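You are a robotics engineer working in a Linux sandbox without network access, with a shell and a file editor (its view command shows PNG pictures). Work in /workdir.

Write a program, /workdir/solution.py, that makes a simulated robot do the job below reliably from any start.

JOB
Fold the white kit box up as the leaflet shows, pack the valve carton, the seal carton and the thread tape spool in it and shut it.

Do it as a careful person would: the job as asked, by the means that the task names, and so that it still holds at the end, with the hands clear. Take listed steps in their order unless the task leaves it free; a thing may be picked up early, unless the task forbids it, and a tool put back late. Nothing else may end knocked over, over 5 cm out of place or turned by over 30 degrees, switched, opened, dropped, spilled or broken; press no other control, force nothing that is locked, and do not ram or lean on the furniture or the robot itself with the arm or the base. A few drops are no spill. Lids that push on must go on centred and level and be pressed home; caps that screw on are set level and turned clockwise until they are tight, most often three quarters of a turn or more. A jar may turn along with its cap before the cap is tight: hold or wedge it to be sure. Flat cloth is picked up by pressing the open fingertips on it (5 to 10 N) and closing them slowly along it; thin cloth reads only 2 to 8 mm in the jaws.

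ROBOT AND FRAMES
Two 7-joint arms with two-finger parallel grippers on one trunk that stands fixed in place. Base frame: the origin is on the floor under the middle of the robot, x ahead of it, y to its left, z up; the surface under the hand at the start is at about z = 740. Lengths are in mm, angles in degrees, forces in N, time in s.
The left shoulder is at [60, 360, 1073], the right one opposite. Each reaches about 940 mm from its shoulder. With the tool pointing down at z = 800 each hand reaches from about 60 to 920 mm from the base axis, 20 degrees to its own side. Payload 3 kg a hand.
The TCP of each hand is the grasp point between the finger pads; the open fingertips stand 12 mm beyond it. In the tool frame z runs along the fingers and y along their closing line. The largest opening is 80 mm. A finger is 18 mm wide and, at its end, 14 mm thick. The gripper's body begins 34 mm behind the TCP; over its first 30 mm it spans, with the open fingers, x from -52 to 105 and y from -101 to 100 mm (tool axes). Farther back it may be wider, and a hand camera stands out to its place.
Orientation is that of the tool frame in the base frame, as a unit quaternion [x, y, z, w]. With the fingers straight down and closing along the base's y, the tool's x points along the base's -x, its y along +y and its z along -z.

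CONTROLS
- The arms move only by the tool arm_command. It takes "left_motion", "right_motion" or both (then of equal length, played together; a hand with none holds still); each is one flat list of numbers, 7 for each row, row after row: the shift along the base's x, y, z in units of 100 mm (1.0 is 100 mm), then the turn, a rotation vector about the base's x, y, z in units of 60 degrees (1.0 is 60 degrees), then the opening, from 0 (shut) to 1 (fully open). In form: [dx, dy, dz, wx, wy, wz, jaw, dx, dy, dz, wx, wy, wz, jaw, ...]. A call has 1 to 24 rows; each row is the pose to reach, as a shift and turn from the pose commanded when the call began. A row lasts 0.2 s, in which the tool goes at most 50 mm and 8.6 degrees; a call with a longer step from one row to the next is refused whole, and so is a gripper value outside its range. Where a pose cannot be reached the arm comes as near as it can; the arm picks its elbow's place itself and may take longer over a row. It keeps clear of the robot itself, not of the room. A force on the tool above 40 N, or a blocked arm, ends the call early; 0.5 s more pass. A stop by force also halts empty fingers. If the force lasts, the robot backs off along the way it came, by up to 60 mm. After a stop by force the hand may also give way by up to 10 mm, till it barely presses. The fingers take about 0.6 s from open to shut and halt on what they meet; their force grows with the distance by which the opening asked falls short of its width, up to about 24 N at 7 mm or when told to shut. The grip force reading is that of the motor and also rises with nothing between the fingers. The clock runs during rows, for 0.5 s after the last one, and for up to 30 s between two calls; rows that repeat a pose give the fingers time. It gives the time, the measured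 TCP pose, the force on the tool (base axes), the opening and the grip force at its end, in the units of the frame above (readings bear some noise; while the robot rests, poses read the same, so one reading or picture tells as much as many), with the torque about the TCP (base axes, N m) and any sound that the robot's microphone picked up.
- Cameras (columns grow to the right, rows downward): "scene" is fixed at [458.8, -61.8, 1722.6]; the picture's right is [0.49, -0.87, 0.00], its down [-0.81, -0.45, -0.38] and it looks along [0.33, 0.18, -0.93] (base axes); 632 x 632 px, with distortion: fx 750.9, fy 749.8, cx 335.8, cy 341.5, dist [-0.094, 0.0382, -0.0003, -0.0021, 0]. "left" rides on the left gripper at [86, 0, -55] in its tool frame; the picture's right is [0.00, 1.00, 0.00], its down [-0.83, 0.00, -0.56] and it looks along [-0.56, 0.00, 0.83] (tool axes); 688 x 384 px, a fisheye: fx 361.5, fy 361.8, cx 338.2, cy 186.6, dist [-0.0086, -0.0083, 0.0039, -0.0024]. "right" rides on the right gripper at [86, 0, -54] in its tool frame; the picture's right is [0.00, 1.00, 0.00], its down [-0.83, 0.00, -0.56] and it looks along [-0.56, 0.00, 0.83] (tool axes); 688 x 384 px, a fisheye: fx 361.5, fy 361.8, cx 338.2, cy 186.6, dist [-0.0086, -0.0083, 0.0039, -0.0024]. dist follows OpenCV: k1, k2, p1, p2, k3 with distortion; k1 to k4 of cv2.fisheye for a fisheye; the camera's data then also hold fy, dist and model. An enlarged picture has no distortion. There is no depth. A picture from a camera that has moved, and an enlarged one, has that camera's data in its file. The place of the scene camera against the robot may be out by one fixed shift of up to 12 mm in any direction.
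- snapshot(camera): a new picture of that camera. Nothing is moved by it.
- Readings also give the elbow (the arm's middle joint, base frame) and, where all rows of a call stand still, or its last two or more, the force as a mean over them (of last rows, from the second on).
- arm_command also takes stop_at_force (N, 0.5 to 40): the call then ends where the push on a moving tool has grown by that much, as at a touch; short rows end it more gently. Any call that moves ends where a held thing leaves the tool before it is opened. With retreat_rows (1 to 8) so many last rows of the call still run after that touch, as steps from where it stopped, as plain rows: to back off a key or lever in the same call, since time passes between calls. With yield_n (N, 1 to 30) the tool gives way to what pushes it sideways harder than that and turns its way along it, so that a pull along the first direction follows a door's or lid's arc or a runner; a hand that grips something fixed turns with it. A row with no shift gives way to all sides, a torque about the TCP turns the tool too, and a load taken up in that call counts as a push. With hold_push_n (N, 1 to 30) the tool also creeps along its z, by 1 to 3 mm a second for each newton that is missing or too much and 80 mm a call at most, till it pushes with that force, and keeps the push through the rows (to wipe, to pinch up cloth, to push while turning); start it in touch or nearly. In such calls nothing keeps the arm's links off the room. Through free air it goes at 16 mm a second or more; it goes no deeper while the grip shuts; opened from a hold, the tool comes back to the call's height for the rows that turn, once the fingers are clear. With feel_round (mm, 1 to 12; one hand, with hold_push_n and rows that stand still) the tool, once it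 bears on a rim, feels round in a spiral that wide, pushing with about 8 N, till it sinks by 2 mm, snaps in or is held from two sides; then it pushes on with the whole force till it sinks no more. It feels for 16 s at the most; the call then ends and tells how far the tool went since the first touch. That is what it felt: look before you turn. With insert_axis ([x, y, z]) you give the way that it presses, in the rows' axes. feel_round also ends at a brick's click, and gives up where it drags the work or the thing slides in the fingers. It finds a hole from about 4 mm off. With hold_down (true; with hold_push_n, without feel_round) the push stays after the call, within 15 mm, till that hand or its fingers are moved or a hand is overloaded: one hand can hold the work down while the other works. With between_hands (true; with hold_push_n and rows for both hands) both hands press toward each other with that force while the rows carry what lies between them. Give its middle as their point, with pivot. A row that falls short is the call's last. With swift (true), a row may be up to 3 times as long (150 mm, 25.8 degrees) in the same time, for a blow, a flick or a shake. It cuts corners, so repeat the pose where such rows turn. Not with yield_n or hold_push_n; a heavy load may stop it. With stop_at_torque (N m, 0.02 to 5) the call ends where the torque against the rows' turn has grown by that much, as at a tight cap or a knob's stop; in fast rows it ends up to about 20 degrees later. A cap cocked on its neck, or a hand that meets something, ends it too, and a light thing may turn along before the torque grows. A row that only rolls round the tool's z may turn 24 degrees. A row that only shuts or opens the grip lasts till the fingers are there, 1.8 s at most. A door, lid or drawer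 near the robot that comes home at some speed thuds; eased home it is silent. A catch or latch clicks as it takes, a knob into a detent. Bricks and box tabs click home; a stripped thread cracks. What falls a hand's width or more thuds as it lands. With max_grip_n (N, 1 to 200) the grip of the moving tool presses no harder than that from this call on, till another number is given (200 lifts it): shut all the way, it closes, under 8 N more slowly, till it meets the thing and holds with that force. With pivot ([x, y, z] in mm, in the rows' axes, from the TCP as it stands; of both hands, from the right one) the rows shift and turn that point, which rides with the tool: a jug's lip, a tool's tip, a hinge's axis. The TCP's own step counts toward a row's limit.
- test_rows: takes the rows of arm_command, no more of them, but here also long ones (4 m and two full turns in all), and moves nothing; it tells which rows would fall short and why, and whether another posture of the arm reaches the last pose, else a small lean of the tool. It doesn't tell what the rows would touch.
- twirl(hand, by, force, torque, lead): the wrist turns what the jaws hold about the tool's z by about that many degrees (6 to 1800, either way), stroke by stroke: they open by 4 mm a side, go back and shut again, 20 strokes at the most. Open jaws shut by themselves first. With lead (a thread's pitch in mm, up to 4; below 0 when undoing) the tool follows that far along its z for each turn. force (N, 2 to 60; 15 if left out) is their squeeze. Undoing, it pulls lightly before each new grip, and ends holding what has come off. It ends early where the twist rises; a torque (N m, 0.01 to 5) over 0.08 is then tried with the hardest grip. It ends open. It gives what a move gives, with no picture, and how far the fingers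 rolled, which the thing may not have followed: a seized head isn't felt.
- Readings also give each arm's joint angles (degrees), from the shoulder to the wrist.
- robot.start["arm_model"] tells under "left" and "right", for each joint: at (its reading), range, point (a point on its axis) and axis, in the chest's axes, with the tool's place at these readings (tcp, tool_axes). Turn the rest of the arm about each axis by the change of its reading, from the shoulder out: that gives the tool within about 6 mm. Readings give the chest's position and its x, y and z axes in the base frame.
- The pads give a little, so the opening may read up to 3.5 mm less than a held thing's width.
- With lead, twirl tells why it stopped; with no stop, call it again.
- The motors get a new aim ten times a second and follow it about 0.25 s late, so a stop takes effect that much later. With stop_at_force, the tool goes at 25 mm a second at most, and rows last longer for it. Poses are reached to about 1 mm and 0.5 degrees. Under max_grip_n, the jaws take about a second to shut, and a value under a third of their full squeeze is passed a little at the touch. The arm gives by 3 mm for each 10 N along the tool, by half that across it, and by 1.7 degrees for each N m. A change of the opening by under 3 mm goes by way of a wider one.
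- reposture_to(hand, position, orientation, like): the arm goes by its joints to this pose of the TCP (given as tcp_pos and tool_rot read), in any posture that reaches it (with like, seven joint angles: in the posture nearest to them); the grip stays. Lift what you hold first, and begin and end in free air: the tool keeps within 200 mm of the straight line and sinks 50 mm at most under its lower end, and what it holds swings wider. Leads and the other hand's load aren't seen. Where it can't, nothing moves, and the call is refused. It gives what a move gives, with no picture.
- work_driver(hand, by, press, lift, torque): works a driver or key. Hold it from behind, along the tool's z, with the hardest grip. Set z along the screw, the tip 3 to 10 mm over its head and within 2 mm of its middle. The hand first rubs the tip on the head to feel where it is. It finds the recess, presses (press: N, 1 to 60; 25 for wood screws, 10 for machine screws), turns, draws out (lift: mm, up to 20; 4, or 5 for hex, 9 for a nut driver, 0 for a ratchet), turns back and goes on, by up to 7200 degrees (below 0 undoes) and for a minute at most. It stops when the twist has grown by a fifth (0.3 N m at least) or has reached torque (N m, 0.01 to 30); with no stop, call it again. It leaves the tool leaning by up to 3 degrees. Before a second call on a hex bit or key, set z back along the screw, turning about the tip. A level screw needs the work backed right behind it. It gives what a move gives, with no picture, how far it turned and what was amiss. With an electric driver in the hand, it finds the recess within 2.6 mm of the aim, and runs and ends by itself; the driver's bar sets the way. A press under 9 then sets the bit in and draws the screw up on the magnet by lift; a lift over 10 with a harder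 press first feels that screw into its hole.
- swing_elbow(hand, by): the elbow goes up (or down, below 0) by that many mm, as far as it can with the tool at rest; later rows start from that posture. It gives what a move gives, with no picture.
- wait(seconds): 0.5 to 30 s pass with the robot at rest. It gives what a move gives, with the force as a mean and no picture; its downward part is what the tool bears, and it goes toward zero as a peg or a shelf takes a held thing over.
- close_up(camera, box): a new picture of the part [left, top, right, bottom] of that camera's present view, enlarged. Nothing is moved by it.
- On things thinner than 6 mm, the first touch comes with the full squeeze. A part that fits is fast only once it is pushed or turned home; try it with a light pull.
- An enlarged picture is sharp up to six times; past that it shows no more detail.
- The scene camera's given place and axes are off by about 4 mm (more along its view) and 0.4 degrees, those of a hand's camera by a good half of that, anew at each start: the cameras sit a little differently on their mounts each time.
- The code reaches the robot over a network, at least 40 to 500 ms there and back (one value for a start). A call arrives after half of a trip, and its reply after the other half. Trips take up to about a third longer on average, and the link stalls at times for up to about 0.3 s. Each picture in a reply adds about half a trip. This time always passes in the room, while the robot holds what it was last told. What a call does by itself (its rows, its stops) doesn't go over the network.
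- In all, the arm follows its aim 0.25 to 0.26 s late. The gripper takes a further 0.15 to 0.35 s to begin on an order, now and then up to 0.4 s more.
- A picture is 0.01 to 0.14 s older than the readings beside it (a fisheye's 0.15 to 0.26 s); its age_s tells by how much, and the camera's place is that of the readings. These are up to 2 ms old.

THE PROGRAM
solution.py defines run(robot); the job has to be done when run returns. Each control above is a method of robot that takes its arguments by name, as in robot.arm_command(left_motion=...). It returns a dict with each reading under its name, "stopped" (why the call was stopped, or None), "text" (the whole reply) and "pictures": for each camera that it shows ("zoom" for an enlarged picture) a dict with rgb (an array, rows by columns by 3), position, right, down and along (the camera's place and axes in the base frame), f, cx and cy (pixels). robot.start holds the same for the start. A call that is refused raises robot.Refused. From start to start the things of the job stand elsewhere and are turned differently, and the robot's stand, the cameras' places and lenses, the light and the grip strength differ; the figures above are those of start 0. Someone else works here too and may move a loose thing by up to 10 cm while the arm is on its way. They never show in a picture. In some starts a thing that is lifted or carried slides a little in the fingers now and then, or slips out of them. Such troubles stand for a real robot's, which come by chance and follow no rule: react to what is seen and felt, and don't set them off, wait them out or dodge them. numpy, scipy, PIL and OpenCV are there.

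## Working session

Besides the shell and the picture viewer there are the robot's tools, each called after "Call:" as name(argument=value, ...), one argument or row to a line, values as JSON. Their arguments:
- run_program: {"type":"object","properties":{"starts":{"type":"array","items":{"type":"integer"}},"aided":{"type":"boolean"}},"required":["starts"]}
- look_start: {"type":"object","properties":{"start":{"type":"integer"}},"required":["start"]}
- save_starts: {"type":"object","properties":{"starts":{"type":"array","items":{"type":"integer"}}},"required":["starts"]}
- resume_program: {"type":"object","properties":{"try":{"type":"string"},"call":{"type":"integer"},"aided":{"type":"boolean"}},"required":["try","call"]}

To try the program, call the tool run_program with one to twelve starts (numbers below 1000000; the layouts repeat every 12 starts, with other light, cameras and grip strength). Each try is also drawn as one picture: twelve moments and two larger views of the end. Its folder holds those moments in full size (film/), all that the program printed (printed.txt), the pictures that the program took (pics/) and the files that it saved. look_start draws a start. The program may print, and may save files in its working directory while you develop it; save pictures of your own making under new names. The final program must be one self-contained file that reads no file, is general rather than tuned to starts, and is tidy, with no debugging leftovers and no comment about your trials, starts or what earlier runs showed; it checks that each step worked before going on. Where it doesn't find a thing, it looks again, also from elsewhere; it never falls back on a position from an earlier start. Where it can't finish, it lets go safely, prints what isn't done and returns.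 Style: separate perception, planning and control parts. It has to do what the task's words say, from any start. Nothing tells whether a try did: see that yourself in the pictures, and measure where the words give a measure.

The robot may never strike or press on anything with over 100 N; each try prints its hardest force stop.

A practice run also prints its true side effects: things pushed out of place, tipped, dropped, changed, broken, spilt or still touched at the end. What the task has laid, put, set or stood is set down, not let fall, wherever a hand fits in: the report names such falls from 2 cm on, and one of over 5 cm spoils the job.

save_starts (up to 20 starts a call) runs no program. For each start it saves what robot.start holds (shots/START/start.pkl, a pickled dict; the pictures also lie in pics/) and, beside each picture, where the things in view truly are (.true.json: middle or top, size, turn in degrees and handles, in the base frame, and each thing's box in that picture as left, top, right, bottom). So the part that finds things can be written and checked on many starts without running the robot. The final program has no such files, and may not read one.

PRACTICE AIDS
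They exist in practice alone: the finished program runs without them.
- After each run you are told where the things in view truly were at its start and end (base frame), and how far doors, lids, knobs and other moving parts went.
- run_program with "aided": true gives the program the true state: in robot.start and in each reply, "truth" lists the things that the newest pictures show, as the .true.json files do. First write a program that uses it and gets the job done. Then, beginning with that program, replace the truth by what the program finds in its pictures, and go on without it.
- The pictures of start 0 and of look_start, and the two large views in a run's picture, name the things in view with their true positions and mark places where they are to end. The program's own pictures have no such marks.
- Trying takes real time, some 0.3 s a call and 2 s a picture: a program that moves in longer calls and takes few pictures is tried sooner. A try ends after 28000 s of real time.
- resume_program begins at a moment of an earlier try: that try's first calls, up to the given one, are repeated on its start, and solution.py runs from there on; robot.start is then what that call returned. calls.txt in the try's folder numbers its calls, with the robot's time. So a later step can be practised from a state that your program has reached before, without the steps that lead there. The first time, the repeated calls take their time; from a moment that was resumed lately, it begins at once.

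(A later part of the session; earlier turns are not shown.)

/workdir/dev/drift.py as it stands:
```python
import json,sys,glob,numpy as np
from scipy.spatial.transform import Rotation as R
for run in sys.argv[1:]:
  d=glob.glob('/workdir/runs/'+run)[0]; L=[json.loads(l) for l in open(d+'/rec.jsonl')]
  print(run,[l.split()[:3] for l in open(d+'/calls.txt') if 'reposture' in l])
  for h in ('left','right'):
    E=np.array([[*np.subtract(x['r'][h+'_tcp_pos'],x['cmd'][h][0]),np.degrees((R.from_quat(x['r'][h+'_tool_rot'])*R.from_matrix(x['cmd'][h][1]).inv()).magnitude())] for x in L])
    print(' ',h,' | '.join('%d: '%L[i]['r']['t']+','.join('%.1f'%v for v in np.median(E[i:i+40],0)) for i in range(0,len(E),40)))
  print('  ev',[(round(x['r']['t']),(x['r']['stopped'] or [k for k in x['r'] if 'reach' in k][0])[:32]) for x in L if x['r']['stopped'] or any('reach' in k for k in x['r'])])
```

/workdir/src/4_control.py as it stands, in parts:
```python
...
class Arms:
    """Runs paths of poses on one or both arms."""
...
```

```bash
cd /workdir && cat src/2_perception.py
```

```text
# ------------------------------------------------------------------------------------------------
# Perception
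# ------------------------------------------------------------------------------------------------

BAND_FACING = 0.72  # the cosine from which on a cut edge counts as facing the camera
MOUNT_PLAY = np.array([1.5, 1.5, 2.0, 0.2, 0.2, 0.2])  # of a hand camera: shifts, then turns


def ramp(values, low, high):
    return np.clip((values - low) / (high - low), 0, 1)


def sample(image, pixels):
    return cv2.remap(image, pixels.astype(np.float32), None, cv2.INTER_LINEAR)


def fill(mask, pixels):
    return cv2.fillPoly(mask, [np.int32(pixels * 16)], 1, shift=4)


def find_tint(picture):
    """A camera's colour cast, from the palest parts of a picture with white card in it."""
    pixels = cv2.blur(np.float32(picture["rgb"]), (3, 3)).reshape(-1, 3)
    pale = pixels[(pixels.max(axis=1) < 245) & (pixels @ [1, -1.72, 1] > 0)]
    level = pale.min(axis=1)
    white = np.median(pale[level >= np.percentile(level, 80)], axis=0)
    return white / white[1]


class View:
    """A picture of a hand camera, sorted into what is green table, white card and cut edge."""

    def __init__(self, hand, picture, pose, mount, tint):
        self.hand, self.picture = hand, picture
        self.set_mount(mount)
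        balanced = np.minimum(picture["rgb"] / tint, 255 / tint.max()) / 220
        self.rgb = cv2.GaussianBlur(np.float32(balanced), (0, 0), 0.8)
        self.clear = self.clear_of_fingers(pose)
        red, green, blue = cv2.split(self.rgb)
        grey = (red + blue) / 2
        self.green = ramp(1 - grey / (green + 0.01), 0.09, 0.17) * self.clear
        self.white = (1 - self.green) * ramp(np.minimum(red, blue), 0.2, 0.3) * self.clear
        self.brown = np.minimum(red - blue, 4 * (green - blue)) * self.clear
        self.slope = np.dstack([cv2.Sobel(grey, -1, *order, scale=1 / 8) * self.clear
                                for order in ((1, 0), (0, 1))])

    def coloured(self, colour):
        red, green, blue = cv2.split(self.rgb)
        excess = {"red": red - 1.6 * np.maximum(green, blue),
                  "green": green - np.maximum(1.55 * red, 1.3 * blue),
                  "blue": blue - 1.08 * np.maximum(red, green)}[colour]
        return np.uint8(excess * self.clear > 0.025)

    def set_mount(self, mount):
        """Correct the camera's given place by a shift and a turn in its own axes."""
        axes = np.column_stack([self.picture[key] for key in ("right", "down", "along")])
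        self.position = self.picture["position"] + axes @ mount[:3]
        self.axes = axes @ cv2.Rodrigues(np.radians(mount[3:]))[0]

    def project(self, points):
        lens = self.picture
        local = (points - self.position) @ self.axes
        radius = np.hypot(local[..., :1], local[..., 1:2]) + 1e-9
        angle = np.minimum(np.arctan2(radius, local[..., 2:]), 1.6)
        bent = angle * np.polyval([*lens["dist"][::-1], 1], angle ** 2)
        return local[..., :2] * bent / radius * [lens["f"], lens["fy"]] + [lens["cx"], lens["cy"]]

    def empty_mask(self):
        return np.zeros(self.rgb.shape[:2], np.uint8)

    def clear_of_fingers(self, pose):
        mask, inner = self.empty_mask(), pose.gap / 2 - 2
        for side in (-1, 1):
            finger = np.array([(x, side * y, z) for x in (-14, 9) for y, z in (
                (inner, TIP), (inner + 19, TIP), (inner, -20), (inner + 60, -40))])
            pixels = self.project(pose.position + finger @ pose.axes.T)
            fill(mask, cv2.convexHull(np.float32(pixels)))
        mask[[0, -1]] = mask[:, [0, -1]] = 1
        return np.float32(1 - cv2.dilate(mask, np.ones((5, 5))))

    def from_above(self, image, frame, xs, ys, height=0.0):
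        """An image redrawn as a map of a level plane, with a row for each x of the frame."""
        grid = np.dstack(np.meshgrid(xs, ys, [height], indexing="ij"))
        return sample(image, self.project(frame.world(grid)))

    def cover(self, edge):
        """Up to 1 where something white covers the table, down to -1 where the table is bare."""
        corners = np.array([[5, -450, 0], [5, 600, 0], [450, 600, 0], [450, -450, 0], [5, -450, 0]])
        border = np.vstack([steps(a, b, 25) for a, b in zip(corners, corners[1:])])
        return self.white * fill(self.empty_mask(), self.project(edge.world(border))) - self.green


def find_table_edge(views):
    """The table's near edge, as a frame at its right end with x pointing onto the table. The
    views have to be taken from beyond that edge, so that they do not show the table's front."""
    xs, ys = np.arange(400.0, 700.0), np.arange(-500.0, 700.0, 4)
    points = []
    for view in views:
        green, clear = (view.from_above(image, Frame((0, 0), 0), xs, ys)
                        for image in (view.green, view.clear))
        rise = cv2.filter2D(green, -1, np.sign(np.arange(-12.0, 13))[:, None] / 12)
        rise *= cv2.erode(clear, np.ones((25, 1)))
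        for y, column in zip(ys, rise.T):
            first = np.argmax(column > 0.6)
            if first:
                points.append((xs[first + np.argmax(column[first:first + 12])], y))
    if len(points) < 60:
        return None
    x, y = np.transpose(points)
    lines = [(slope, np.median(x - slope * y)) for slope in np.linspace(-0.2, 0.2, 101)]
    on_line = max((np.abs(x - np.polyval(line, y)) < 2.5 for line in lines), key=np.sum)
    if on_line.sum() < 60:
        return None
    line, end = np.polyfit(y[on_line], x[on_line], 1), y[on_line].min()
    return Frame((np.polyval(line, end), end), -np.degrees(np.arctan(line[0])))


Outline = namedtuple("Outline", "panel start middle outward crease")
Edges = namedtuple("Edges", "panel point pixel normal facing")


def crease_at(name, point):
    """The number of the fold that a point on a panel's border lies on; -1 on a cut edge."""
    for number, fold in enumerate(FOLDS):
        parent, hinge, outward, outline = PANELS[fold]
        ends = [corner for corner in np.array(outline) if abs((corner - hinge) @ outward) < 0.01]
        detour = sum(np.linalg.norm(point - end) for end in ends) - np.linalg.norm(ends[0] - ends[1])
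        if name in (fold, parent) and detour < 1e-6:
            return number
    return -1


def blank_outline():
    """The borders of all panels, in short pieces."""
    pieces = []
    for number, (name, panel) in enumerate(PANELS.items()):
        corners = np.array([(x, y, CARD / 2) for x, y in panel.outline])
        for a, b in zip(corners, np.roll(corners, -1, axis=0)):
            outward = unit(np.cross(b - a, Z))
            outward *= np.sign(outward @ (a - corners.mean(axis=0)))
            nodes = [a, *steps(a, b, 7)]
            pieces += [(number, p, (p + q) / 2, outward, crease_at(name, (p + q)[:2] / 2))
                       for p, q in zip(nodes, nodes[1:])]
    return Outline(*map(np.array, zip(*pieces)))


OUTLINE = blank_outline()
CORNERS = np.array([[(*panel.outline[min(k, len(panel.outline) - 1)], CARD / 2) for k in range(6)]
                    for panel in PANELS.values()])


class Shape:
    """A box as it stands in the room, and what a view should show of it."""

    def __init__(self, box):
        turns, shifts = zip(*panel_motions(box.angles).values())
        self.turns, self.shifts = box.axes @ np.array(turns), box.world(shifts)
        self.folds = np.array([*(box.angles[name] for name in FOLDS), 0.0])

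    def place(self, panel, points):
        return np.einsum("nij,nj->ni", self.turns[panel], points) + self.shifts[panel]

    def silhouette(self, view):
        mask, pixels = view.empty_mask(), view.project(self.place(OUTLINE.panel, OUTLINE.start))
        for number in range(len(PANELS)):
            fill(mask, pixels[OUTLINE.panel == number])
        return mask

    def hides(self, eye, points):
        """Whether each point lies behind some panel, within the cone from the eye through it."""
        corners = CORNERS @ self.turns.transpose(0, 2, 1) + self.shifts[:, None] - eye
        cone = np.cross(corners, np.roll(corners, -1, axis=1))
        cone *= np.sign(cone @ corners.mean(axis=1)[..., None])
        normals, rays = self.turns[..., 2], (points - eye).T
        depth = np.sum(normals * corners[:, 0], axis=1, keepdims=True)
        behind = (normals @ rays - depth) * np.sign(depth) > 0.3
        return np.any(behind & np.all(cone @ rays >= 0, axis=1), axis=0)

    def edges(self, view):
        """The visible cut edges and folded creases. A cut edge that faces the camera shows as a
        brown band; all others show as the border of the panel's visible face."""
        turns, fold = self.turns[OUTLINE.panel], self.folds[OUTLINE.crease]
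        to_eye = unit(view.position - self.place(OUTLINE.panel, OUTLINE.middle))
        to_eye = np.einsum("nji,nj->ni", turns, to_eye)
        facing = np.sum(to_eye * OUTLINE.outward, axis=1) * (OUTLINE.crease < 0)
        face = np.sign(to_eye[:, 2]) * (facing < BAND_FACING) * CARD / 2
        mitre = np.tan(np.radians(np.clip(fold, 0, 100) / 2)) * (face > 0)
        point = OUTLINE.middle + face[:, None] * (Z - mitre[:, None] * OUTLINE.outward)
        place = self.place(OUTLINE.panel, point)
        pixel = view.project(place)
        along = view.project(self.place(OUTLINE.panel, point + np.cross(Z, OUTLINE.outward))) - pixel
        normal = unit(along[:, ::-1] * [-1, 1]) * np.sign(to_eye[:, 2:])
        seen = (((OUTLINE.crease < 0) | (np.abs(fold) > 40)) & ~self.hides(view.position, place)
                & (sample(view.clear, pixel[None])[0] > 0.5))
        return Edges(*(values[seen] for values in (OUTLINE.panel, point, pixel, normal, facing)))


def edge_strength(view, edges, offsets):
    """How clearly each edge shows at these offsets across it; from 1 up it is plain to see."""
    if not len(edges.pixel):
        return np.zeros((0, len(offsets)))
    normal, facing = edges.normal[:, None], edges.facing[:, None]
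    pixels = edges.pixel[:, None] + normal * np.asarray(offsets)[:, None]
    spread = [normal[..., ::-1] * [-along, along] for along in (-2, 0, 2)]
    slope, brown = (sum(sample(image, pixels + shift) for shift in spread) / len(spread)
                    for image in (view.slope, view.brown))
    fall = -np.sum(slope * normal, axis=2) / 0.04
    return np.where(facing >= BAND_FACING, brown / 0.08, np.where(facing > 0.2, fall, np.abs(fall)))


def measure_edges(view, edges, reach):
    """Where each edge lies within this many pixels of its expected place, and how surely."""
    offsets = np.arange(-reach - 1, reach + 1.1, 0.5)
    strength = edge_strength(view, edges, offsets)
    before, here, after = strength[:, :-4], strength[:, 2:-2], strength[:, 4:]
    peaks = np.sqrt(np.clip(here, 0, 4)) * ((here > before) & (here > after))
    best = np.arange(len(peaks)), np.argmax(peaks / (1 + (offsets[2:-2] / reach) ** 2 / 2), axis=1)
    bend = np.maximum(2 * here - before - after, 1e-6)
    offset = offsets[2:-2][best[1]] + np.clip((after - before) / (2 * bend), -1, 1)[best]
    return offset, ramp(peaks[best], 0.5, 1.0)


class BoxFit:
    """Fits the model of the box to a set of views."""

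    def __init__(self, views, edge):
        self.views = views
        self.covers = [view.cover(edge) for view in views]

    def coverage(self, box):
        """How well the box covers the white and leaves the green bare."""
        shape = Shape(box)
        return sum(np.vdot(cover, np.float32(shape.silhouette(view)))
                   for view, cover in zip(self.views, self.covers)) / 40

    def agreement(self, box):
        """The coverage, and how well the box's edges lie on edges in the pictures."""
        shape = Shape(box)
        return self.coverage(box) + sum(
            np.sum(ramp(edge_strength(view, shape.edges(view), (-1, 1)).max(axis=1), 0.2, 1) - 0.35)
            for view in self.views)

    def slide(self, box):
        """Shift and turn the box for as long as its coverage grows."""
        best = self.coverage(box)
        pivot = box.local(Shape(box).place(OUTLINE.panel, OUTLINE.middle).mean(axis=0))
        for stride in (16, 8, 4, 2):
            improved = True
            while improved:
                improved = False
                for x, y, turn in np.vstack([np.eye(3), -np.eye(3)]) * [1, 1, 0.4] * stride:
                    centre = box.world(pivot - rot(Z, turn) @ pivot + [x, y, 0])
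                    trial = box.placed(Frame(centre, box.yaw + turn))
                    if (value := self.coverage(trial)) > best:
                        box, best, improved = trial, value, True
        return box

    def scan(self, box, names):
        """Try each of these folds at all angles, and take one that fits clearly better."""
        for name in sorted(names, key=FOLDS.index):
            angles = range(-45 if name.endswith("ear") else -6, 125, 3)
            best = max((box.folded({name: angle}) for angle in angles), key=self.agreement)
            if self.agreement(best) > self.agreement(box) + 5:
                box = best
        return box

    def refine(self, box, loose, mounts=None):
        """Least squares on the edges. Loose folds move freely, the others only a little. With
        mounts, the blank is taken as the gauge and the cameras' mounts are corrected instead."""
        def changed(values):
            if mounts:
                mounts.update(zip(HANDS, values[-12:].reshape(2, 6) * MOUNT_PLAY))
                for view in self.views:
                    view.set_mount(mounts[view.hand])
            return Box(box.centre[:2] + 10 * values[:2], box.yaw + 5 * values[2],
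                       {name: box.angles[name] + (3 if name in loose else 0.6) * value
                        for name, value in zip(FOLDS, values[3:])})

        def misfit(values, found, reach):
            shape, misses = Shape(changed(values)), [values]
            for view, edges, offset, weight in found:
                shift = view.project(shape.place(edges.panel, edges.point)) - edges.pixel
                miss = np.sum(shift * edges.normal, axis=1) - offset
                misses.append(weight * miss / np.hypot(1, 3 * miss / reach))
            return np.concatenate(misses)

        values = [*np.zeros(3 + len(FOLDS)),
                  *np.ravel([mounts[hand] / MOUNT_PLAY for hand in mounts or ()])]
        for reach in (6, 4, 3, 2):
            shape = Shape(changed(np.array(values)))
            found = [(view, edges, *measure_edges(view, edges, reach))
                     for view, edges in zip(self.views, map(shape.edges, self.views))]
            values = least_squares(misfit, values, args=(found, reach), max_nfev=6).x
        return changed(values)

    def settle(self, box, loose):
        box = self.refine(self.slide(box), loose)
        for _ in range(3):
            better = self.scan(box, loose)
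            if better is box:
                break
            box = self.refine(self.slide(better), loose)
        return self.refine(box, loose)

    def support(self, box):
        """The share of the box's visible edges that the pictures show."""
        shape = Shape(box)
        shown = np.concatenate([edge_strength(view, shape.edges(view), (-1, 0, 1)).max(axis=1) > 0.5
                                for view in self.views])
        return shown.sum() / max(len(shown), 100)

    def conflict(self, box):
        """The share of the box's border with bare table just inside it or white just outside."""
        shape, wrong, known = Shape(box), 0, 1
        for view, cover in zip(self.views, self.covers):
            inside = shape.silhouette(view)
            for mask, sign in ((inside, -1), (1 - inside, 1)):
                rim = cover[np.abs(cv2.distanceTransform(mask, cv2.DIST_L2, 3) - 6) < 2]
                wrong, known = wrong + np.sum(rim * sign > 0.5), known + np.sum(np.abs(rim) > 0.5)
        return 2 * wrong / known

    def sound(self, box, conflict):
        return self.support(box) > 0.6 and self.conflict(box) < conflict


def find_blank(views, edge, mounts):
    """Search the table for the flat blank, and correct the cameras' mounts by it."""
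    fit = BoxFit(views, edge)
    places = [edge.world([x, y, 0]) for x in range(50, 300, 70) for y in range(200, 700, 70)]
    guesses = [fit.slide(max((Box(place, yaw) for place in places), key=fit.coverage))
               for yaw in range(-150, 181, 30)]
    box = fit.refine(max(guesses, key=fit.coverage), (), mounts)
    return box if fit.sound(box, 0.1) else None


def track_box(views, edge, guesses, loose):
    """The box as the views show it, from guesses at it and the folds that may have changed."""
    fit = BoxFit(views, edge)
    box = max((fit.settle(guess, loose) for guess in guesses), key=fit.agreement)
    if not fit.sound(box, 0.05):
        around = [box.placed(Frame(box.world([x, y, 0]), box.yaw + turn))
                  for x in (-80, 0, 80) for y in (-80, 0, 80) for turn in (-30, 0, 30)]
        box = max(box, fit.settle(max(around, key=fit.coverage), FOLDS), key=fit.agreement)
    return box if fit.sound(box, 0.1) else None


Sighting = namedtuple("Sighting", "item place misfit")


def patches(mask, bridge):
    """The pixels of each sizeable patch of a mask, with gaps of this many pixels bridged."""
    count, labels = cv2.connectedComponents(cv2.dilate(mask, np.ones((bridge, bridge))))
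    sizes = np.bincount(labels[mask > 0], minlength=count)
    return [cv2.findNonZero(mask * (labels == label)) for label in np.flatnonzero(sizes > 50)]


def item_outlines(item, view):
    """The outlines of the patches of a thing's colour, each with the white label that it frames."""
    coloured = view.coloured(item.colour)
    if item.round:
        return patches(cv2.morphologyEx(coloured, cv2.MORPH_OPEN, np.ones((5, 5))), 9)
    labels = patches(cv2.erode(np.uint8(view.white > 0.5), None), 1)
    outlines = []
    for patch in patches(coloured, 9):
        middle, radius = cv2.minEnclosingCircle(patch)
        framed = [label for label in labels
                  if np.linalg.norm(label - middle, axis=2).max() < 2.5 * radius
                  and KDTree(label[:, 0]).count_neighbors(KDTree(patch[:, 0]), 6) > 3 * radius]
        outlines.append(np.vstack([patch, *framed]))
    return outlines


def sight_item(item, view, edge, within):
    """Where a thing lies, among the places within a test: its footprint is where both its top and its underside fall
    within its outline. The sighting holds the thing's sizes as it lies, which may be on its side,
    and by how much the footprint differs from them."""
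    xs, ys = np.arange(-50.0, 500), np.arange(0.0, 700)
    ways = [item] if item.round else [item, item._replace(width=item.height, height=item.width)]
    sightings = []
    for pixels in item_outlines(item, view):
        outline = np.float32(fill(view.empty_mask(), cv2.convexHull(pixels)))
        for lying in ways:
            heights = [lying.height] if item.round else [lying.height, 0]
            footprint = np.argwhere(np.all([view.from_above(outline, edge, xs, ys, height) > 0.5
                                            for height in heights], axis=0))
            if len(footprint) < 300:
                continue
            (x, y), sides, yaw = cv2.minAreaRect(footprint)
            yaw = 0 if item.round else edge.yaw + yaw + 90 * (sides[0] < sides[1])
            misfit = abs(max(sides) - lying.length) + abs(min(sides) - lying.width)
            sightings.append(Sighting(lying, Frame(edge.world([xs[0] + x, ys[0] + y, 0]), yaw),
                                      misfit + 3 * (lying != item)))
    return min((seen for seen in sightings if seen.misfit < 45 and within(seen.place)),
               key=lambda seen: seen.misfit, default=None)


def sight_packed(item, views, edge, box):
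    """A thing lies in the tray if the views from both ends put it there, and at the same place."""
    sightings = [sight_item(item, view, edge, box.holds) for view in views]
    if all(sightings) and sightings[0].place.distance(sightings[1].place) < 35:
        return min(sightings, key=lambda seen: seen.misfit)
    return None


def held_offset(item, view, pose, underside):
    """How far a held thing sits off the middle of the jaws, from the end that the camera sees."""
    toward = unit(pose.axes[:, 0] * [1, 1, 0])
    tips = Frame(pose.position + pose.axes[:, 2] * TIP, np.degrees(np.arctan2(toward[1], toward[0])))
    xs = np.arange(0.0, 80)
    coloured = cv2.morphologyEx(view.coloured(item.colour), cv2.MORPH_OPEN, np.ones((7, 7)))
    strip = view.from_above(coloured, tips, xs, [-3, 0, 3], underside + item.height * item.round)
    if not strip.any():
        return np.zeros(3)
    return toward * (xs[strip.any(axis=1)].max() - item.length / 2)


class Eyes:
    """The two hand cameras, each with its colour cast and the way it sits on its mount."""

    def __init__(self, robot):
        self.robot = robot
        self.mounts = {hand: np.zeros(6) for hand in HANDS}
        self.tints = {}

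    def view(self, hand, pose):
        picture = self.robot.snapshot(camera=hand)["pictures"][hand]
        if hand not in self.tints:
            self.tints[hand] = find_tint(picture)
        return View(hand, picture, pose, self.mounts[hand], self.tints[hand])
```

```bash
cd /workdir && cat dev/hook.py; cat B; cat S; cat L; ls runs | tail -20
```

```text
# ---- dev hooks
import json,pickle,os,time as _time
np.set_printoptions(precision=1,suppress=True,linewidth=200)
TN={'near side':'left side','far side':'right side','near front ear':'left front ear','far front ear':'right front ear','near back ear':'left back ear','far back ear':'right back ear','front wall':'front wall','wall top':'wall top','inner wall':'inner wall','back wall':'back wall','lid':'lid','near wing':'left lid wing','far wing':'right lid wing','flap':'lid flap'}
SN=dict(zip(TN,'LS RS LFE RFE LBE RBE FW WT IW BW LID LW RW FL'.split()))
ANG={}; PREV={}; LASTT={}
def out(*a):
    with open('log.txt','a') as f: print(*a,file=f)
def truth(r):
    T={t['name']:t for t in r.get('truth') or []}; k='white kit box '
    LASTT.update(T); ANG.update({n:T[k+t]['now'] for n,t in TN.items() if k+t in T}); return T
def true_box(r):
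    T=truth(r); a=[]; w=[]; k='white kit box '
    if 'white kit box' in T: a.append((0,0)); w.append(T['white kit box']['centre'][:2])
    if k+'back wall' not in T and k+'lid' in T and k+'front wall' in T:
        d=np.subtract(T[k+'lid']['pivot'],T[k+'front wall']['pivot']); ANG['back wall']=np.degrees(np.arctan2(d[2],np.hypot(*d[:2])-183))
    for n,t in TN.items():
        if k+t in T: a.append(folded_point(n,ANG,[*PANELS[n].hinge,1.5])[:2]); w.append(T[k+t]['pivot'][:2])
    if len(a)<3: return None
    a=np.array(a,float); w=np.array(w,float); a0=a-a.mean(0); w0=w-w.mean(0)
    yaw=np.degrees(np.arctan2((a0[:,0]*w0[:,1]-a0[:,1]*w0[:,0]).sum(),(a0*w0).sum()))
    return Box(w.mean(0)-rot(Z,yaw)[:2,:2]@a.mean(0),yaw,ANG)
def fv(v): return ','.join('%.1f'%x for x in v)
def changes(r):
    T=truth(r); s=''
    for n in ['white kit box']+[i.name for i in ITEMS]:
        b=T.get(n)
        if b:
            v=np.array([*b['centre'],b['yaw'],b['tilt']])
            if n not in PREV or np.abs(PREV[n]-v).max()>1: s+='%s %d,%d,%d y%d t%d '%(n[:5],*v); PREV[n]=v
    for n,a in ANG.items():
        if abs(PREV.get(n,0)-a)>=1.5: s+=f"{SN[n]}={a:.0f} "; PREV[n]=a
    return s
_command=Arms.command
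def command(self,rows,options):
    import inspect
    try: return _command(self,rows,options)
    finally:
        r=self.reading; fr=[f for f in inspect.stack(0) if isinstance(f.frame.f_locals.get('self'),Job)]
        s=f"  {fr[0].function[:12]}:{fr[0].lineno-fr[0].frame.f_code.co_firstlineno} t{r['t']:.1f}" if fr else f"  t{r['t']:.1f}"
        for h in HANDS:
            m=self.pose(h); F=self.force(h); e=m.position-self.aim[h].position; s+=f" |{h[0]}"
            if np.linalg.norm(F)>2: s+=f" F{fv(F)}"
            if np.linalg.norm(e)>4: s+=f" e{fv(e)}"
            if abs(m.gap-self.aim[h].gap)>1: s+=f" g{m.gap:.1f}"
        s+=' | '+changes(r)
        for k,v in r.items():
            if 'out of reach' in k: s+=f' SHORT {k[:5]} {v[:110]}'
        if r.get('heard'): s+=f" HEARD {r['heard']}"
        if r['stopped']: s+=' STOP '+r['stopped'][11:90]
        out(s)
        with open('rec.jsonl','a') as f: print(json.dumps({'r':{k:v for k,v in r.items() if k not in ('text','pictures','arm_model')},'cmd':{h:[p.position.tolist(),p.axes.tolist(),p.gap] for h,p in self.aim.items()}},default=str),file=f)
Arms.command=command
def bdump(b): return None if b is None else (b.centre[:2].tolist(),b.yaw,{k:float(v) for k,v in b.angles.items()})
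def fdump(f): return None if f is None else (f.centre[:2].tolist(),f.yaw)
_complete=Job.complete
def complete(self,step):
    i=[s.name for s in self.steps()].index(step.name)
    if not FIRST<=i<=LAST: return
    out('==',i,step.name,'t%.1f'%self.arms.reading['t'])
    with open('state.jsonl','a') as f: print(json.dumps(dict(i=i,t=self.arms.reading['t'],box=bdump(self.box),edge=fdump(self.edge),ang=ANG,clicks=self.arms.clicks,packed={k.name:fdump(v.place) for k,v in self.packed.items()},mount={h:list(v) for h,v in self.eyes.mounts.items()},tint={h:v.tolist() for h,v in self.eyes.tints.items()},aim={h:[p.position.tolist(),p.axes.tolist(),p.gap] for h,p in self.arms.aim.items()})),file=f)
    _complete(self,step)
Job.complete=complete
_print=print
def print(*a,**k):
    if 'file' not in k: out('PRINT',*a)
    _print(*a,**k)
_jinit=Job.__init__
def jinit(self,robot): _jinit(self,robot); self.eyes.job=self
Job.__init__=jinit
_view=Eyes.view
def view(self,hand,pose):
    import inspect
    v=_view(self,hand,pose); job=self.job; r=job.arms.reading; p=v.picture
    kind=[f.function for f in inspect.stack(0) if isinstance(f.frame.f_locals.get('self'),Job) and f.function not in('views','sight','<listcomp>')][0]
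    with open('views.pkl','ab') as f: pickle.dump(dict(kind=kind,t=r['t'],hand=hand,pose=(pose.position,pose.axes,pose.gap),mount=self.mounts[hand],tint=self.tints[hand],true=bdump(true_box(r)),expected=bdump(job.box),last=bdump(job.last_seen),touched=sorted(job.touched),truth=truth(r),edge=fdump(job.edge),pic={**{k:v for k,v in p.items() if k!='rgb'},'png':cv2.imencode('.png',p['rgb'])[1]}),f)
    return v
Eyes.view=view
def report(self,word):
    b=self.box; t=true_box(self.arms.reading); e=''
    if t:
        d=t.local(b.centre); e='ERR %.1f,%.1f,%.1f '%(d[0],d[1],wrap(b.yaw-t.yaw))+' '.join('%s%+.0f'%(SN[n],b.angles[n]-t.angles[n]) for n in FOLDS if abs(b.angles[n]-t.angles[n])>4)
    out(word,fv(b.centre[:2]),'%.1f'%b.yaw,' '.join('%s=%.0f'%(SN[n],a) for n,a in b.angles.items() if abs(a-SHOWN.get(n,0))>3 or n in TOUCHED),'sup %.2f'%SUP[-1],' '.join('%s@%d,%d'%(i.name[0],*b.local(s.place.centre)[:2]) for i,s in self.packed.items()),e); SHOWN.update(b.angles)
SUP=[]; SHOWN={}; TOUCHED=set(); _support=BoxFit.support
def support(self,box): SUP.append(_support(self,box)); return SUP[-1]
BoxFit.support=support
_look,_survey,_sight,_held=Job.look,Job.survey,Job.sight,held_offset
def look(self): TOUCHED.clear(); TOUCHED.update(self.touched); _look(self); report(self,'look')
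def survey(self): _survey(self); report(self,'look survey edge %s %.1f'%(fv(self.edge.centre[:2]),self.edge.yaw))
def sight(self,item):
    s=_sight(self,item); out('  sight',item.name[:5],s and '%s y%.0f m%.0f w%d'%(fv(s.place.centre[:2]),s.place.yaw,s.misfit,s.item.width)); return s
def held_offset(*a):
    o=_held(*a); out('  held',fv(o),'BAD'*bool(np.linalg.norm(o)>8)); return o
Job.look,Job.survey,Job.sight=look,survey,sight
if STATE:
    _init=Job.__init__
    def init(self,robot):
        class R:
            def __getattr__(s,k): return getattr(robot,k)
        r=R(); r.start=robot.wait(seconds=.5); _init(self,r)
    def resume(self):
        S=STATE; self.box=self.last_seen=Box(*S['box']); self.edge=Frame(*S['edge']); ANG.update(S['ang']); self.arms.clicks=S.get('clicks',0); self.arms.aim={h:Pose(*v) for h,v in S['aim'].items()}
        self.packed={i:Sighting(i,Frame(*S['packed'][i.name]),0) for i in ITEMS if i.name in S['packed']}
        if S['mount']: self.eyes.mounts={h:np.array(v) for h,v in S['mount'].items()}; self.eyes.tints={h:np.array(v) for h,v in S['tint'].items()}
    Job.__init__,Job.survey=init,resume
#!/usr/bin/env python
"""B [final] [truth] [nopics] [last=N] [run=R step=N] [NAME=value ...]"""
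import sys,glob,json,ast
a=[x for x in sys.argv[1:] if '=' not in x]; kw=dict(x.split('=',1) for x in sys.argv[1:] if '=' in x)
s=''.join(open(f).read() for f in sorted(glob.glob('/workdir/src/[0-9]*.py')))
if 'final' not in a:
    st=None
    if 'run' in kw:
        d=glob.glob('/workdir/runs/%03d_start%s'%(int(kw['run'].split('@')[0]),(kw['run'].split('@')+['*'])[1]))[0]; st=[x for x in map(json.loads,open(d+'/state.jsonl')) if x['i']==int(kw['step'])][0]
        c=[l.split()[0] for l in open(d+'/calls.txt') if float(l.split()[1])<=st['t']+.051]; print('resume',d.split('/')[-1],c[-1])
    s+=f"\nTRUTH={'truth' in a}; PICS={'nopics' not in a}; FIRST={kw.get('step',0)}; LAST={kw.get('last',99)}; STATE={st!r}\n"
    s+=''.join(f'{k}={v}\n' for k,v in kw.items() if k.isupper())+open('/workdir/dev/hook.py').read()
ast.parse(s); open('/workdir/solution.py','w').write(s)
#!/usr/bin/env python
"""S [runs]: one line per start: retries, clicks, worst vision error, troubles"""
import glob,re,sys,os,collections
ds=sorted(glob.glob('/workdir/runs/*')); ids=[i for x in sys.argv[1:] for i in range(int(x.split('-')[0]),int(x.split('-')[-1])+1)] or [int(ds[-1].split('/')[-1][:3])]
for d in [d for d in ds if int(d.split('/')[-1][:3]) in ids]:
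    if not os.path.exists(d+'/log.txt'): print(d.split('/')[-1],'printed:',open(d+'/printed.txt').read().strip()); continue
    n=collections.Counter(); step=-1; e=[0]; sup=[]; bad=[]; cl=[]; F=(0,0); yaw=''; A={}
    for l in open(d+'/log.txt'):
        if l.startswith('=='): step=int(l.split()[1])
        if l.startswith('look'):
            n[step]+=1; sup.append(float(re.search(r'sup (\S+)',l)[1])); m=re.search(r'ERR (\S+?),(\S+?),',l)
            if m: e.append(max(abs(float(m[1])),abs(float(m[2]))))
            if step==18: yaw=l.split()[2]
            for k in {1:['RS'],2:['LS'],3:['RS','LS'],4:['RFE'],5:['LFE'],6:['FW'],9:['RBE'],10:['LBE'],11:['BW'],12:['RW'],13:['LW'],14:['FL'],18:['LID']}.get(step,[]):
                m=re.search(r' %s=(\S+)'%k,l); A.setdefault(step,[]).append(m[1] if m else '?')
        cl+=[step]*l.count('click') if 'HEARD' in l else []
        for m in re.finditer(r' F(-?[\d.]+),(-?[\d.]+),(-?[\d.]+)',l): F=max(F,(round(sum(float(x)**2 for x in m.groups())**.5),step))
        if re.search('PRINT|passed its|block|BAD|thud',l): bad.append(f'   {step} '+l.strip()[:170])
    print(d.split('/')[-1],'last',step,'tries',{k:v for k,v in n.items() if v>1 or k==8},'click',cl,'err',max(e),'sup',min(sup or [0]),'F',F,'yaw18',yaw,' '.join('/'.join(v) for v in A.values())); 
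    for b in bad[:8]: print(b)
#!/usr/bin/env python
"""L [runs...] [s=a-b] [-b brief] [-x only trouble]"""
import glob,time,re,sys,os
ds=sorted(glob.glob('/workdir/runs/*')); A=sys.argv[1:]
ids=[i for x in A if x[0].isdigit() for i in range(int(x.split('-')[0]),int(x.split('-')[-1])+1)]
sr=[x[2:].split('-') for x in A if x.startswith('s=')]; lo,hi=(int(sr[0][0]),int(sr[0][-1])) if sr else (-1,99)
print(time.strftime('%H:%M'))
ids=ids or [int(ds[-1].split("/")[-1][:3])]; st=[x[1:] for x in A if x[0]=="@"]
for d in [d for d in ds if int(d.split("/")[-1][:3]) in ids and (not st or d.split("start")[-1] in st)]:
    print('#',d.split('/')[-1]); step=-1
    if not os.path.exists(d+'/log.txt'): continue
    calls=[(l.split()[0],float(l.split()[1])) for l in open(d+'/calls.txt')]; last=''
    for l in open(d+'/log.txt'):
        if l.startswith('=='): step=int(l.split()[1])
        if not lo<=step<=hi: continue
        bad=re.search('PRINT|SHORT|passed its|block|BAD|thud',l)
        if l.startswith('look'): last=l
        if '-x' in A and not bad: continue
        if '-b' in A and not (bad or l.startswith('look')): continue
        if re.search(r'\|l \|r \| $',l): continue
        m=re.search(r' t(\d+\.\d)',l)
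        if m:
            c=[n for n,t in calls if t<=float(m[1])+.051]; l=l.replace(m[0],' #'+(c[-1] if c else '0'),1)
        print((f'{step} ' if '-x' in A or '-b' in A else '')+l.rstrip())
    if '-x' in A: print(step,last.rstrip())
048_start3
049_start0
050_start1
050_start2
050_start5
050_start9
051_start1
051_start2
051_start5
051_start9
053_start3
053_start4
053_start7
053_start9
054_start10
054_start11
054_start12
054_start14
054_start6
054_start8
```

```bash
cd /workdir && ./L 54 @11 s=20 | cut -c1-220; ./L 54 @6 s=20 | cut -c1-220; ./L 54 @8 s=20 | cut -c1-220; ./L 54 @11 s=7-8 | cut -c1-220
```

```text
16:14
# 054_start11
== 20 push the box back from the table's edge #469
  stand_aside:1 #472 |l g77.9 |r g77.5 |
  stand_aside:1 #473 |l g77.9 |r g77.5 |
  push_back:4 #474 |l g77.9 |r |
  push_back:4 #475 |l g77.9 |r |
  push_back:4 #476 |l g77.9 |r |
  push_back:4 #477 |l g77.9 |r |
  push_back:6 #478 |l g77.9 |r | white 603,87,741 y1 t0 valve 600,135,753 y-178 t0 seal  569,56,753 y-179 t0 threa 642,58,752 y-94 t0  STOP row 9 (right hand): the force on the tool changed by as much as was asked; the
PRINT Setback in the step 'push the box back from the table's edge': something is in the way
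  complete:8 #479 |l g77.9 |r |
  views:2 #480 |l g77.9 |r g77.5 |
look 604.3,87.4 1.2  sup 0.93 v@-27,123 s@-61,49 t@11,44 ERR 1.0,0.4,0.1 FL+18
  stand_aside:1 #484 |l g77.9 |r g77.5 |
  push_back:4 #485 |l g77.9 |r |
  push_back:4 #486 |l g77.9 |r |
  push_back:4 #487 |l g77.9 |r |
  push_back:6 #488 |l g77.9 |r | white 626,88,741 y1 t0 valve 623,136,753 y-178 t0 seal  592,57,753 y-179 t0 threa 665,58,752 y-94 t0  STOP row 8 (right hand): the force on the tool changed by as much as was asked; the
PRINT Setback in the step 'push the box back from the table's edge': something is in the way
  complete:8 #489 |l g77.9 |r |
  views:2 #490 |l g77.9 |r |
look 626.9,87.9 1.1  sup 0.95 v@-50,123 s@-84,49 t@-11,44 ERR 1.0,0.5,0.2 FL+18
16:14
# 054_start6
== 20 push the box back from the table's edge #396
  stand_aside:1 #399 |l |r g77.6 |
  stand_aside:1 #400 |l |r g77.6 |
  push_back:6 #405 |l |r | white 634,87,741 y0 t0 valve 632,133,753 y180 t0 seal  597,57,753 y-180 t0 threa 673,56,752 y-54 t0  STOP row 16 (right hand): the force on the tool changed by as much as was asked; the
PRINT Setback in the step 'push the box back from the table's edge': something is in the way
  views:2 #407 |l |r g78.7 |
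look 635.0,85.8 -0.1  sup 0.94 v@-57,122 s@-94,49 t@-17,47 ERR 0.9,-1.0,-0.1 FL+15
16:14
# 054_start8
== 20 push the box back from the table's edge #395
  stand_aside:1 #398 |l g78.9 |r |
  stand_aside:1 #399 |l g78.9 |r |
  push_back:4 #400 |l g78.9 |r |
  push_back:4 #401 |l g78.9 |r |
  push_back:4 #402 |l g78.9 |r |
  push_back:6 #403 |l g78.9 |r | white 641,129,741 y14 t0 valve 630,175,753 y-167 t0 seal  614,93,753 y-167 t0 threa 687,112,752 y-58 t0
  push_back:7 #404 |l g78.9 |r |
  views:2 #405 |l g78.9 |r g78.5 |
look 640.1,129.6 13.9  sup 0.94 v@-40,93 s@-90,32 t@-18,13 ERR -0.3,0.7,-0.3 FL-13
16:14
# 054_start11
== 7 roll the front wall over and lock it #148
  hold_tray:2 #154 |l g2.6 |r | RBE=-0 RS=90
  lock_front:8 #155 |l g2.6 |r |
  lock_front:8 #156 |l g2.6 |r |
  lock_front:8 #157 |l g2.6 |r |
  lock_front:9 #158 |l g2.6 |r F-1.0,-1.8,-1.3 | white 579,158,744 y1 t1 LS=88 LFE=89 RFE=90 FW=88 WT=6 IW=5
  lock_front:10 #159 |l g2.7 |r | white 578,159,742 y0 t0 FW=90 WT=87 IW=8
  lock_front:11 #160 |l g2.6 |r F0.8,-0.8,1.9 | LS=90 WT=97 IW=60  STOP row 13 (right hand): the held thing left the tool; the commanded pose is now th
  lock_front:11 #161 |l g2.6 |r F-0.6,-1.0,4.0 | white 580,159,742 y1 t0
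  lock_front:20 #162 |l F0.8,6.6,-0.6 g2.6 |r F-1.2,-7.3,8.1 g9.8 | white 580,161,742 y1 t0 WT=71 IW=110
  lock_front:21 #163 |l g2.6 |r F0.8,-2.0,3.6 g9.2 | white 580,159,742 y1 t0 WT=80 IW=101
  lock_front:25 #164 |l g2.6 |r |
  lock_front:26 #165 |l g2.6 |r |
  release_tray:1 #166 |l |r | RBE=-5
look 580.3,158.2 1.6 FW=89 WT=92 IW=72 RS=90 RFE=90 LS=90 LFE=90 sup 0.85  ERR 0.4,0.0,0.2 WT+12 IW-27 RBE-7
  hold_tray:2 #182 |l g2.9 |r | RBE=-0
  lock_front:17 #183 |l g2.9 |r |
  lock_front:17 #184 |l g2.9 |r g55.0 |
  lock_front:17 #185 |l g2.9 |r |
  lock_front:17 #186 |l g2.9 |r |  STOP row 9 (right hand): the force on the tool changed by as much as was asked; the
  lock_front:25 #187 |l g2.9 |r |
  lock_front:26 #188 |l g2.9 |r |
PRINT Setback in the step 'roll the front wall over and lock it': something is in the way
  complete:8 #189 |l |r | RBE=-5
look 581.2,158.0 1.8 FW=89 WT=78 IW=99 RS=90 LS=90 sup 0.88  ERR 0.4,0.2,0.2 RBE-7
== 8 press the tabs home #198
  hold:2 #206 |l |r F-1.2,1.5,6.8 | IW=99  HEARD click, click
  seat_tabs:6 #207 |l |r | white 581,156,742 y2 t0
look 580.9,156.4 2.0  sup 0.89  ERR 0.2,0.2,0.1 RBE-7
```

```bash
cd /workdir && ./L 54 @14 s=18-19 | cut -c1-250; ./L 54 @8 s=18 | cut -c1-250; ./P dev/drift.py 054_start6 | tail -12
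```

```text
16:14
# 054_start14
== 18 bring the lid over with its wings inside #378
  swing_lid:6 #385 |l F3.4,-0.5,-0.3 |r F-4.7,0.0,0.1 | white 579,161,741 y0 t0 valve 577,209,753 y180 t0 seal  542,134,753 y180 t0 threa 617,135,752 y-48 t0 BW=31 LW=95 RW=95
  swing_lid:12 #386 |l F3.1,0.2,3.4 |r F-2.9,0.4,2.3 | white 581,159,741 y1 t0 seal  544,133,753 y-180 t0 threa 619,134,752 y-48 t0 LBE=88 RBE=88 BW=65 LID=14 LW=93 RW=99
  swing_lid:12 #387 |l F3.3,1.2,0.4 |r F-2.8,-0.5,1.5 | white 582,105,741 y1 t0 valve 578,153,753 y-179 t0 seal  545,77,753 y-179 t0 threa 620,79,752 y-47 t0 LBE=90 RBE=90 RW=101
  swing_lid:12 #388 |l F3.0,0.5,-1.0 |r F-2.6,-0.4,1.2 | white 580,95,742 y6 t1 valve 572,143,754 y-174 t1 seal  546,63,753 y-174 t1 threa 620,71,753 y-42 t1 LID=58 LW=88
  swing_lid:13 #389 |l |r | white 576,96,741 y6 t0 valve 568,144,753 y-175 t0 seal  541,63,753 y-174 t0 threa 616,72,752 y-43 t0 RW=88
  swing_lid:15 #390 |l |r | LID=53
  views:2 #391 |l |r | BW=90
look 575.1,95.2 5.8 BW=89 LID=54 RW=83 RBE=90 LW=89 LBE=90 sup 0.84 v@13,110 s@-27,44 t@46,35 ERR -0.2,-0.6,0.1 WT-11 IW+8 RW-4
== 19 tuck the flap in and press the lid home #399
  shut_lid:7 #406 |l |r g54.3 | white 575,94,741 y6 t0 valve 568,142,753 y-175 t0 threa 616,70,752 y-43 t0 LW=87  SHORT right row 20 (row 20: the arm would meet the other arm; short by 4.0 mm and 4.0 degrees)
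PRINT Setback in the step 'tuck the flap in and press the lid home': a pose is out of reach
  complete:8 #407 |l |r g54.3 |
  views:2 #409 |l g78.9 |r g78.2 |
  views:2 #413 |l g78.9 |r g78.2 |
  views:2 #414 |l g78.9 |r g78.2 |
look 575.3,93.8 5.8 BW=90 LID=53 FL=68 sup 0.84 v@13,112 s@-28,46 t@46,36 ERR -0.1,-0.3,0.0 WT-11 IW+8 RW-4
  shut_lid:3 #418 |l |r g78.2 |
  shut_lid:3 #419 |l |r g78.2 |
  shut_lid:3 #420 |l |r g78.2 |
  shut_lid:4 #421 |l |r g78.2 | seal  542,60,753 y-174 t0
  shut_lid:7 #422 |l |r g55.0 |  SHORT right row 20 (row 20: the arm would meet the other arm; short by 7.0 mm and 8.0 degrees)
PRINT Setback in the step 'tuck the flap in and press the lid home': a pose is out of reach
  complete:8 #423 |l |r g55.0 |
  views:2 #425 |l |r g77.9 |
  views:2 #430 |l |r g77.9 |
  views:2 #431 |l |r g77.9 |
look 575.6,92.2 6.0 BW=90 LID=53 FL=67 sup 0.84 v@13,113 s@-28,47 t@46,38 ERR -0.0,-0.4,0.1 WT-11 IW+8 RW-4
  shut_lid:3 #435 |l |r g77.9 |
  shut_lid:3 #436 |l |r g77.9 |
  shut_lid:3 #437 |l |r g77.9 |
  shut_lid:4 #438 |l |r g77.9 | white 576,92,741 y6 t0 valve 568,140,753 y-175 t0 threa 616,68,752 y-43 t0
  shut_lid:11 #442 |l F-0.6,2.1,-0.2 |r | LID=68 FL=100
  shut_lid:11 #443 |l |r F-0.5,-1.3,1.5 | LID=79
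  shut_lid:13 #444 |l |r | FL=95
  shut_lid:15 #448 |l |r F0.3,-2.2,2.0 | LID=92 FL=88
  views:2 #450 |l g78.6 |r |
  views:2 #454 |l g78.6 |r |
  views:2 #455 |l g78.6 |r |
look 574.9,91.7 6.0 BW=90 LID=92 FL=74 sup 0.93 v@14,114 s@-27,48 t@47,38 ERR -0.2,-0.3,-0.1 WT-11 IW+8 FL-14 RW-5
16:14
# 054_start8
== 18 bring the lid over with its wings inside #351
  swing_lid:6 #357 |l F2.8,-0.4,-0.8 |r F-4.0,0.5,0.4 | white 579,162,741 y1 t0 valve 579,209,753 y-180 t0 seal  545,136,753 y-179 t0 threa 620,138,752 y-71 t0 BW=31 LW=95 RW=95
  swing_lid:12 #358 |l F2.4,1.3,2.2 |r F-3.3,1.0,2.2 | white 580,160,741 y1 t0 valve 580,207,753 y-180 t0 seal  547,134,753 y-179 t0 threa 622,136,752 y-71 t0 LBE=88 RBE=88 BW=64 LID=14 LW=91 RW=99
  swing_lid:12 #359 |l F2.8,-0.2,0.1 |r F-3.6,-0.2,-1.1 | white 579,106,741 y1 t0 valve 579,153,753 y-179 t0 seal  546,79,753 y-179 t0 threa 621,82,752 y-70 t0 LBE=90 RBE=90
  swing_lid:12 #360 |l F0.7,-0.9,1.9 |r | white 572,111,741 y14 t0 valve 561,157,753 y-166 t0 seal  546,75,753 y-166 t0 threa 619,94,752 y-57 t0 LID=59 LW=87 RW=87
  views:2 #363 |l |r | BW=89
look 571.3,111.5 14.3 BW=90 LID=58 RW=86 RBE=90 LW=87 LBE=90 sup 0.87 v@31,94 s@-19,33 t@52,14 ERR -0.6,0.6,-0.2
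054_start6 [['7', '13.2', 's'], ['21', '39.7', 's'], ['47', '83.9', 's'], ['159', '357.8', 's'], ['160', '359.7', 's'], ['237', '535.5', 's'], ['275', '616.5', 's'], ['365', '797.2', 's']]
  left 2: 0.1,-0.1,0.4,0.2 | 115: 0.3,-0.0,0.2,0.2 | 263: 0.2,-0.3,0.0,0.2 | 382: 0.0,0.1,0.1,0.3 | 505: 0.4,0.3,-0.0,0.2 | 608: -0.2,0.4,0.1,0.2 | 730: 0.6,0.2,-0.1,0.1 | 881: 0.3,-0.4,0.5,0.0
  right 2: -0.3,0.1,0.5,0.2 | 115: -0.3,0.3,0.2,0.3 | 263: -0.1,-0.0,0.4,0.3 | 382: 0.0,0.1,1.3,0.3 | 505: 0.0,0.4,2.2,0.3 | 608: -0.0,-0.2,0.1,0.3 | 730: 0.2,-0.2,-0.2,0.3 | 881: 0.5,-0.0,-0.3,0.3
  ev [(335, 'stopped in row 13 (right hand): '), (336, 'stopped in row 1 (right hand): t'), (704, 'stopped in row 15 (right hand): '), (897, 'stopped in row 16 (right hand): ')]
```

```bash
cd /workdir && cat >> dev/hook.py <<'E'
if 'RPC' in globals(): Arms.ROWS_PER_CALL=RPC
E
./B run=54@8 step=18 last=18 RPC=3
```

```text
resume 054_start8 351
```

Call:
resume_program(
  try="054_start8",
  call=351,
  aided=true,
)

```text
start 8: the program ran to its end; ended at 820 s after 73 calls; force stops 0; side effects: none; picture: runs/055_start8/film.png
truly, at the start (base frame, mm): white kit box middle [708.0, 140.0, 741.0], turned 11.0 degrees; valve carton middle [864.0, -170.0, 750.0], turned -48.0 degrees; white kit box inside top [708.0, 141.0, 743.0], turned 11.0 degrees; seal carton middle [749.0, -130.0, 750.0], turned -95.0 degrees; thread tape spool middle [638.0, -171.0, 749.0], turned -71.0 degrees; white kit box back wall middle [685.0, 256.0, 741.0], turned to 0.0 degrees (shut 90.0, open 0.0); white kit box lid middle [663.0, 367.0, 741.0], turned to -0.0 degrees (shut 90.0, open 0.0); white kit box left back ear middle [574.0, 233.0, 741.0], turned to 0.0 degrees (shut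 90.0, open 0.0); white kit box left lid wing middle [562.0, 350.0, 741.0], turned to 0.0 degrees (shut 90.0, open 0.0); white kit box right back ear middle [796.0, 277.0, 741.0], turned to 0.0 degrees (shut 90.0, open 0.0); white kit box right lid wing middle [764.0, 390.0, 741.0], turned to 0.0 degrees (shut 90.0, open 0.0); white kit box left side middle [597.0, 118.0, 741.0], turned to -0.0 degrees (shut 90.0, open 0.0); white kit box lid flap middle [642.0, 473.0, 741.0], turned to 0.0 degrees (shut 90.0, open 0.0); white kit box right side middle [819.0, 162.0, 741.0], turned to -0.0 degrees (shut 90.0, open 0.0); white kit box front wall middle [731.0, 24.0, 741.0], turned to -0.0 degrees (shut 90.0, open 0.0); white kit box left front ear middle [620.0, 3.0, 741.0], turned to -0.0 degrees (shut 90.0, open 0.0)
truly, at the end (base frame, mm): white kit box middle [574.0, 92.0, 741.0], turned 4.0 degrees; valve carton middle [572.0, 140.0, 753.0], turned -177.0 degrees; seal carton middle [542.0, 62.0, 753.0], turned -176.0 degrees; thread tape spool middle [617.0, 68.0, 752.0], turned -68.0 degrees; white kit box lid flap middle [579.0, 21.0, 877.0], turned to 67.3 degrees (shut 90.0, open 0.0); white kit box wall top middle [580.0, 4.0, 795.0], turned to 80.2 degrees (shut 90.0, open 0.0); white kit box lid middle [573.0, 111.0, 842.0], turned to 56.1 degrees (shut 90.0, open 0.0); white kit box right lid wing middle [656.0, 103.0, 827.0], turned to 87.7 degrees (shut 90.0, open 0.0); white kit box front wall middle [580.0, 1.0, 768.0], turned to 89.6 degrees (shut 90.0, open 0.0); white kit box inner wall middle [580.0, 8.0, 770.0], turned to 98.9 degrees (shut 90.0, open 0.0); white kit box back wall middle [568.0, 184.0, 768.0], turned to 90.4 degrees (shut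 90.0, open 0.0); white kit box right side middle [661.0, 98.0, 768.0], turned to 89.6 degrees (shut 90.0, open 0.0); white kit box left side middle [488.0, 87.0, 768.0], turned to 89.7 degrees (shut 90.0, open 0.0)
truly, parts that move: white kit box back wall turns from 90 (shut) to 0 (open) degrees: 0 at the start, -0.5 to 90.4 on the way, 90.4 at the end; white kit box lid turns from 90 (shut) to 0 (open) degrees: -0 at the start, -2 to 56.8 on the way, 56.1 at the end; white kit box left back ear turns from 90 (shut) to 0 (open) degrees: 0 at the start, -39.8 to 148.4 on the way, 90 at the end; white kit box left lid wing turns from 90 (shut) to 0 (open) degrees: 0 at the start, 0 to 99 on the way, 87.7 at the end; white kit box right back ear turns from 90 (shut) to 0 (open) degrees: 0 at the start, -32 to 147.3 on the way, 90 at the end; white kit box right lid wing turns from 90 (shut) to 0 (open) degrees: 0 at the start, 0 to 101.5 on the way, 87.7 at the end; white kit box left side turns from 90 (shut) to 0 (open) degrees: -0 at the start, -1.6 to 151.1 on the way, 89.7 at the end; white kit box lid flap turns from 90 (shut) to 0 (open) degrees: 0 at the start, -0.6 to 117.3 on the way, 67.3 at the end
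```

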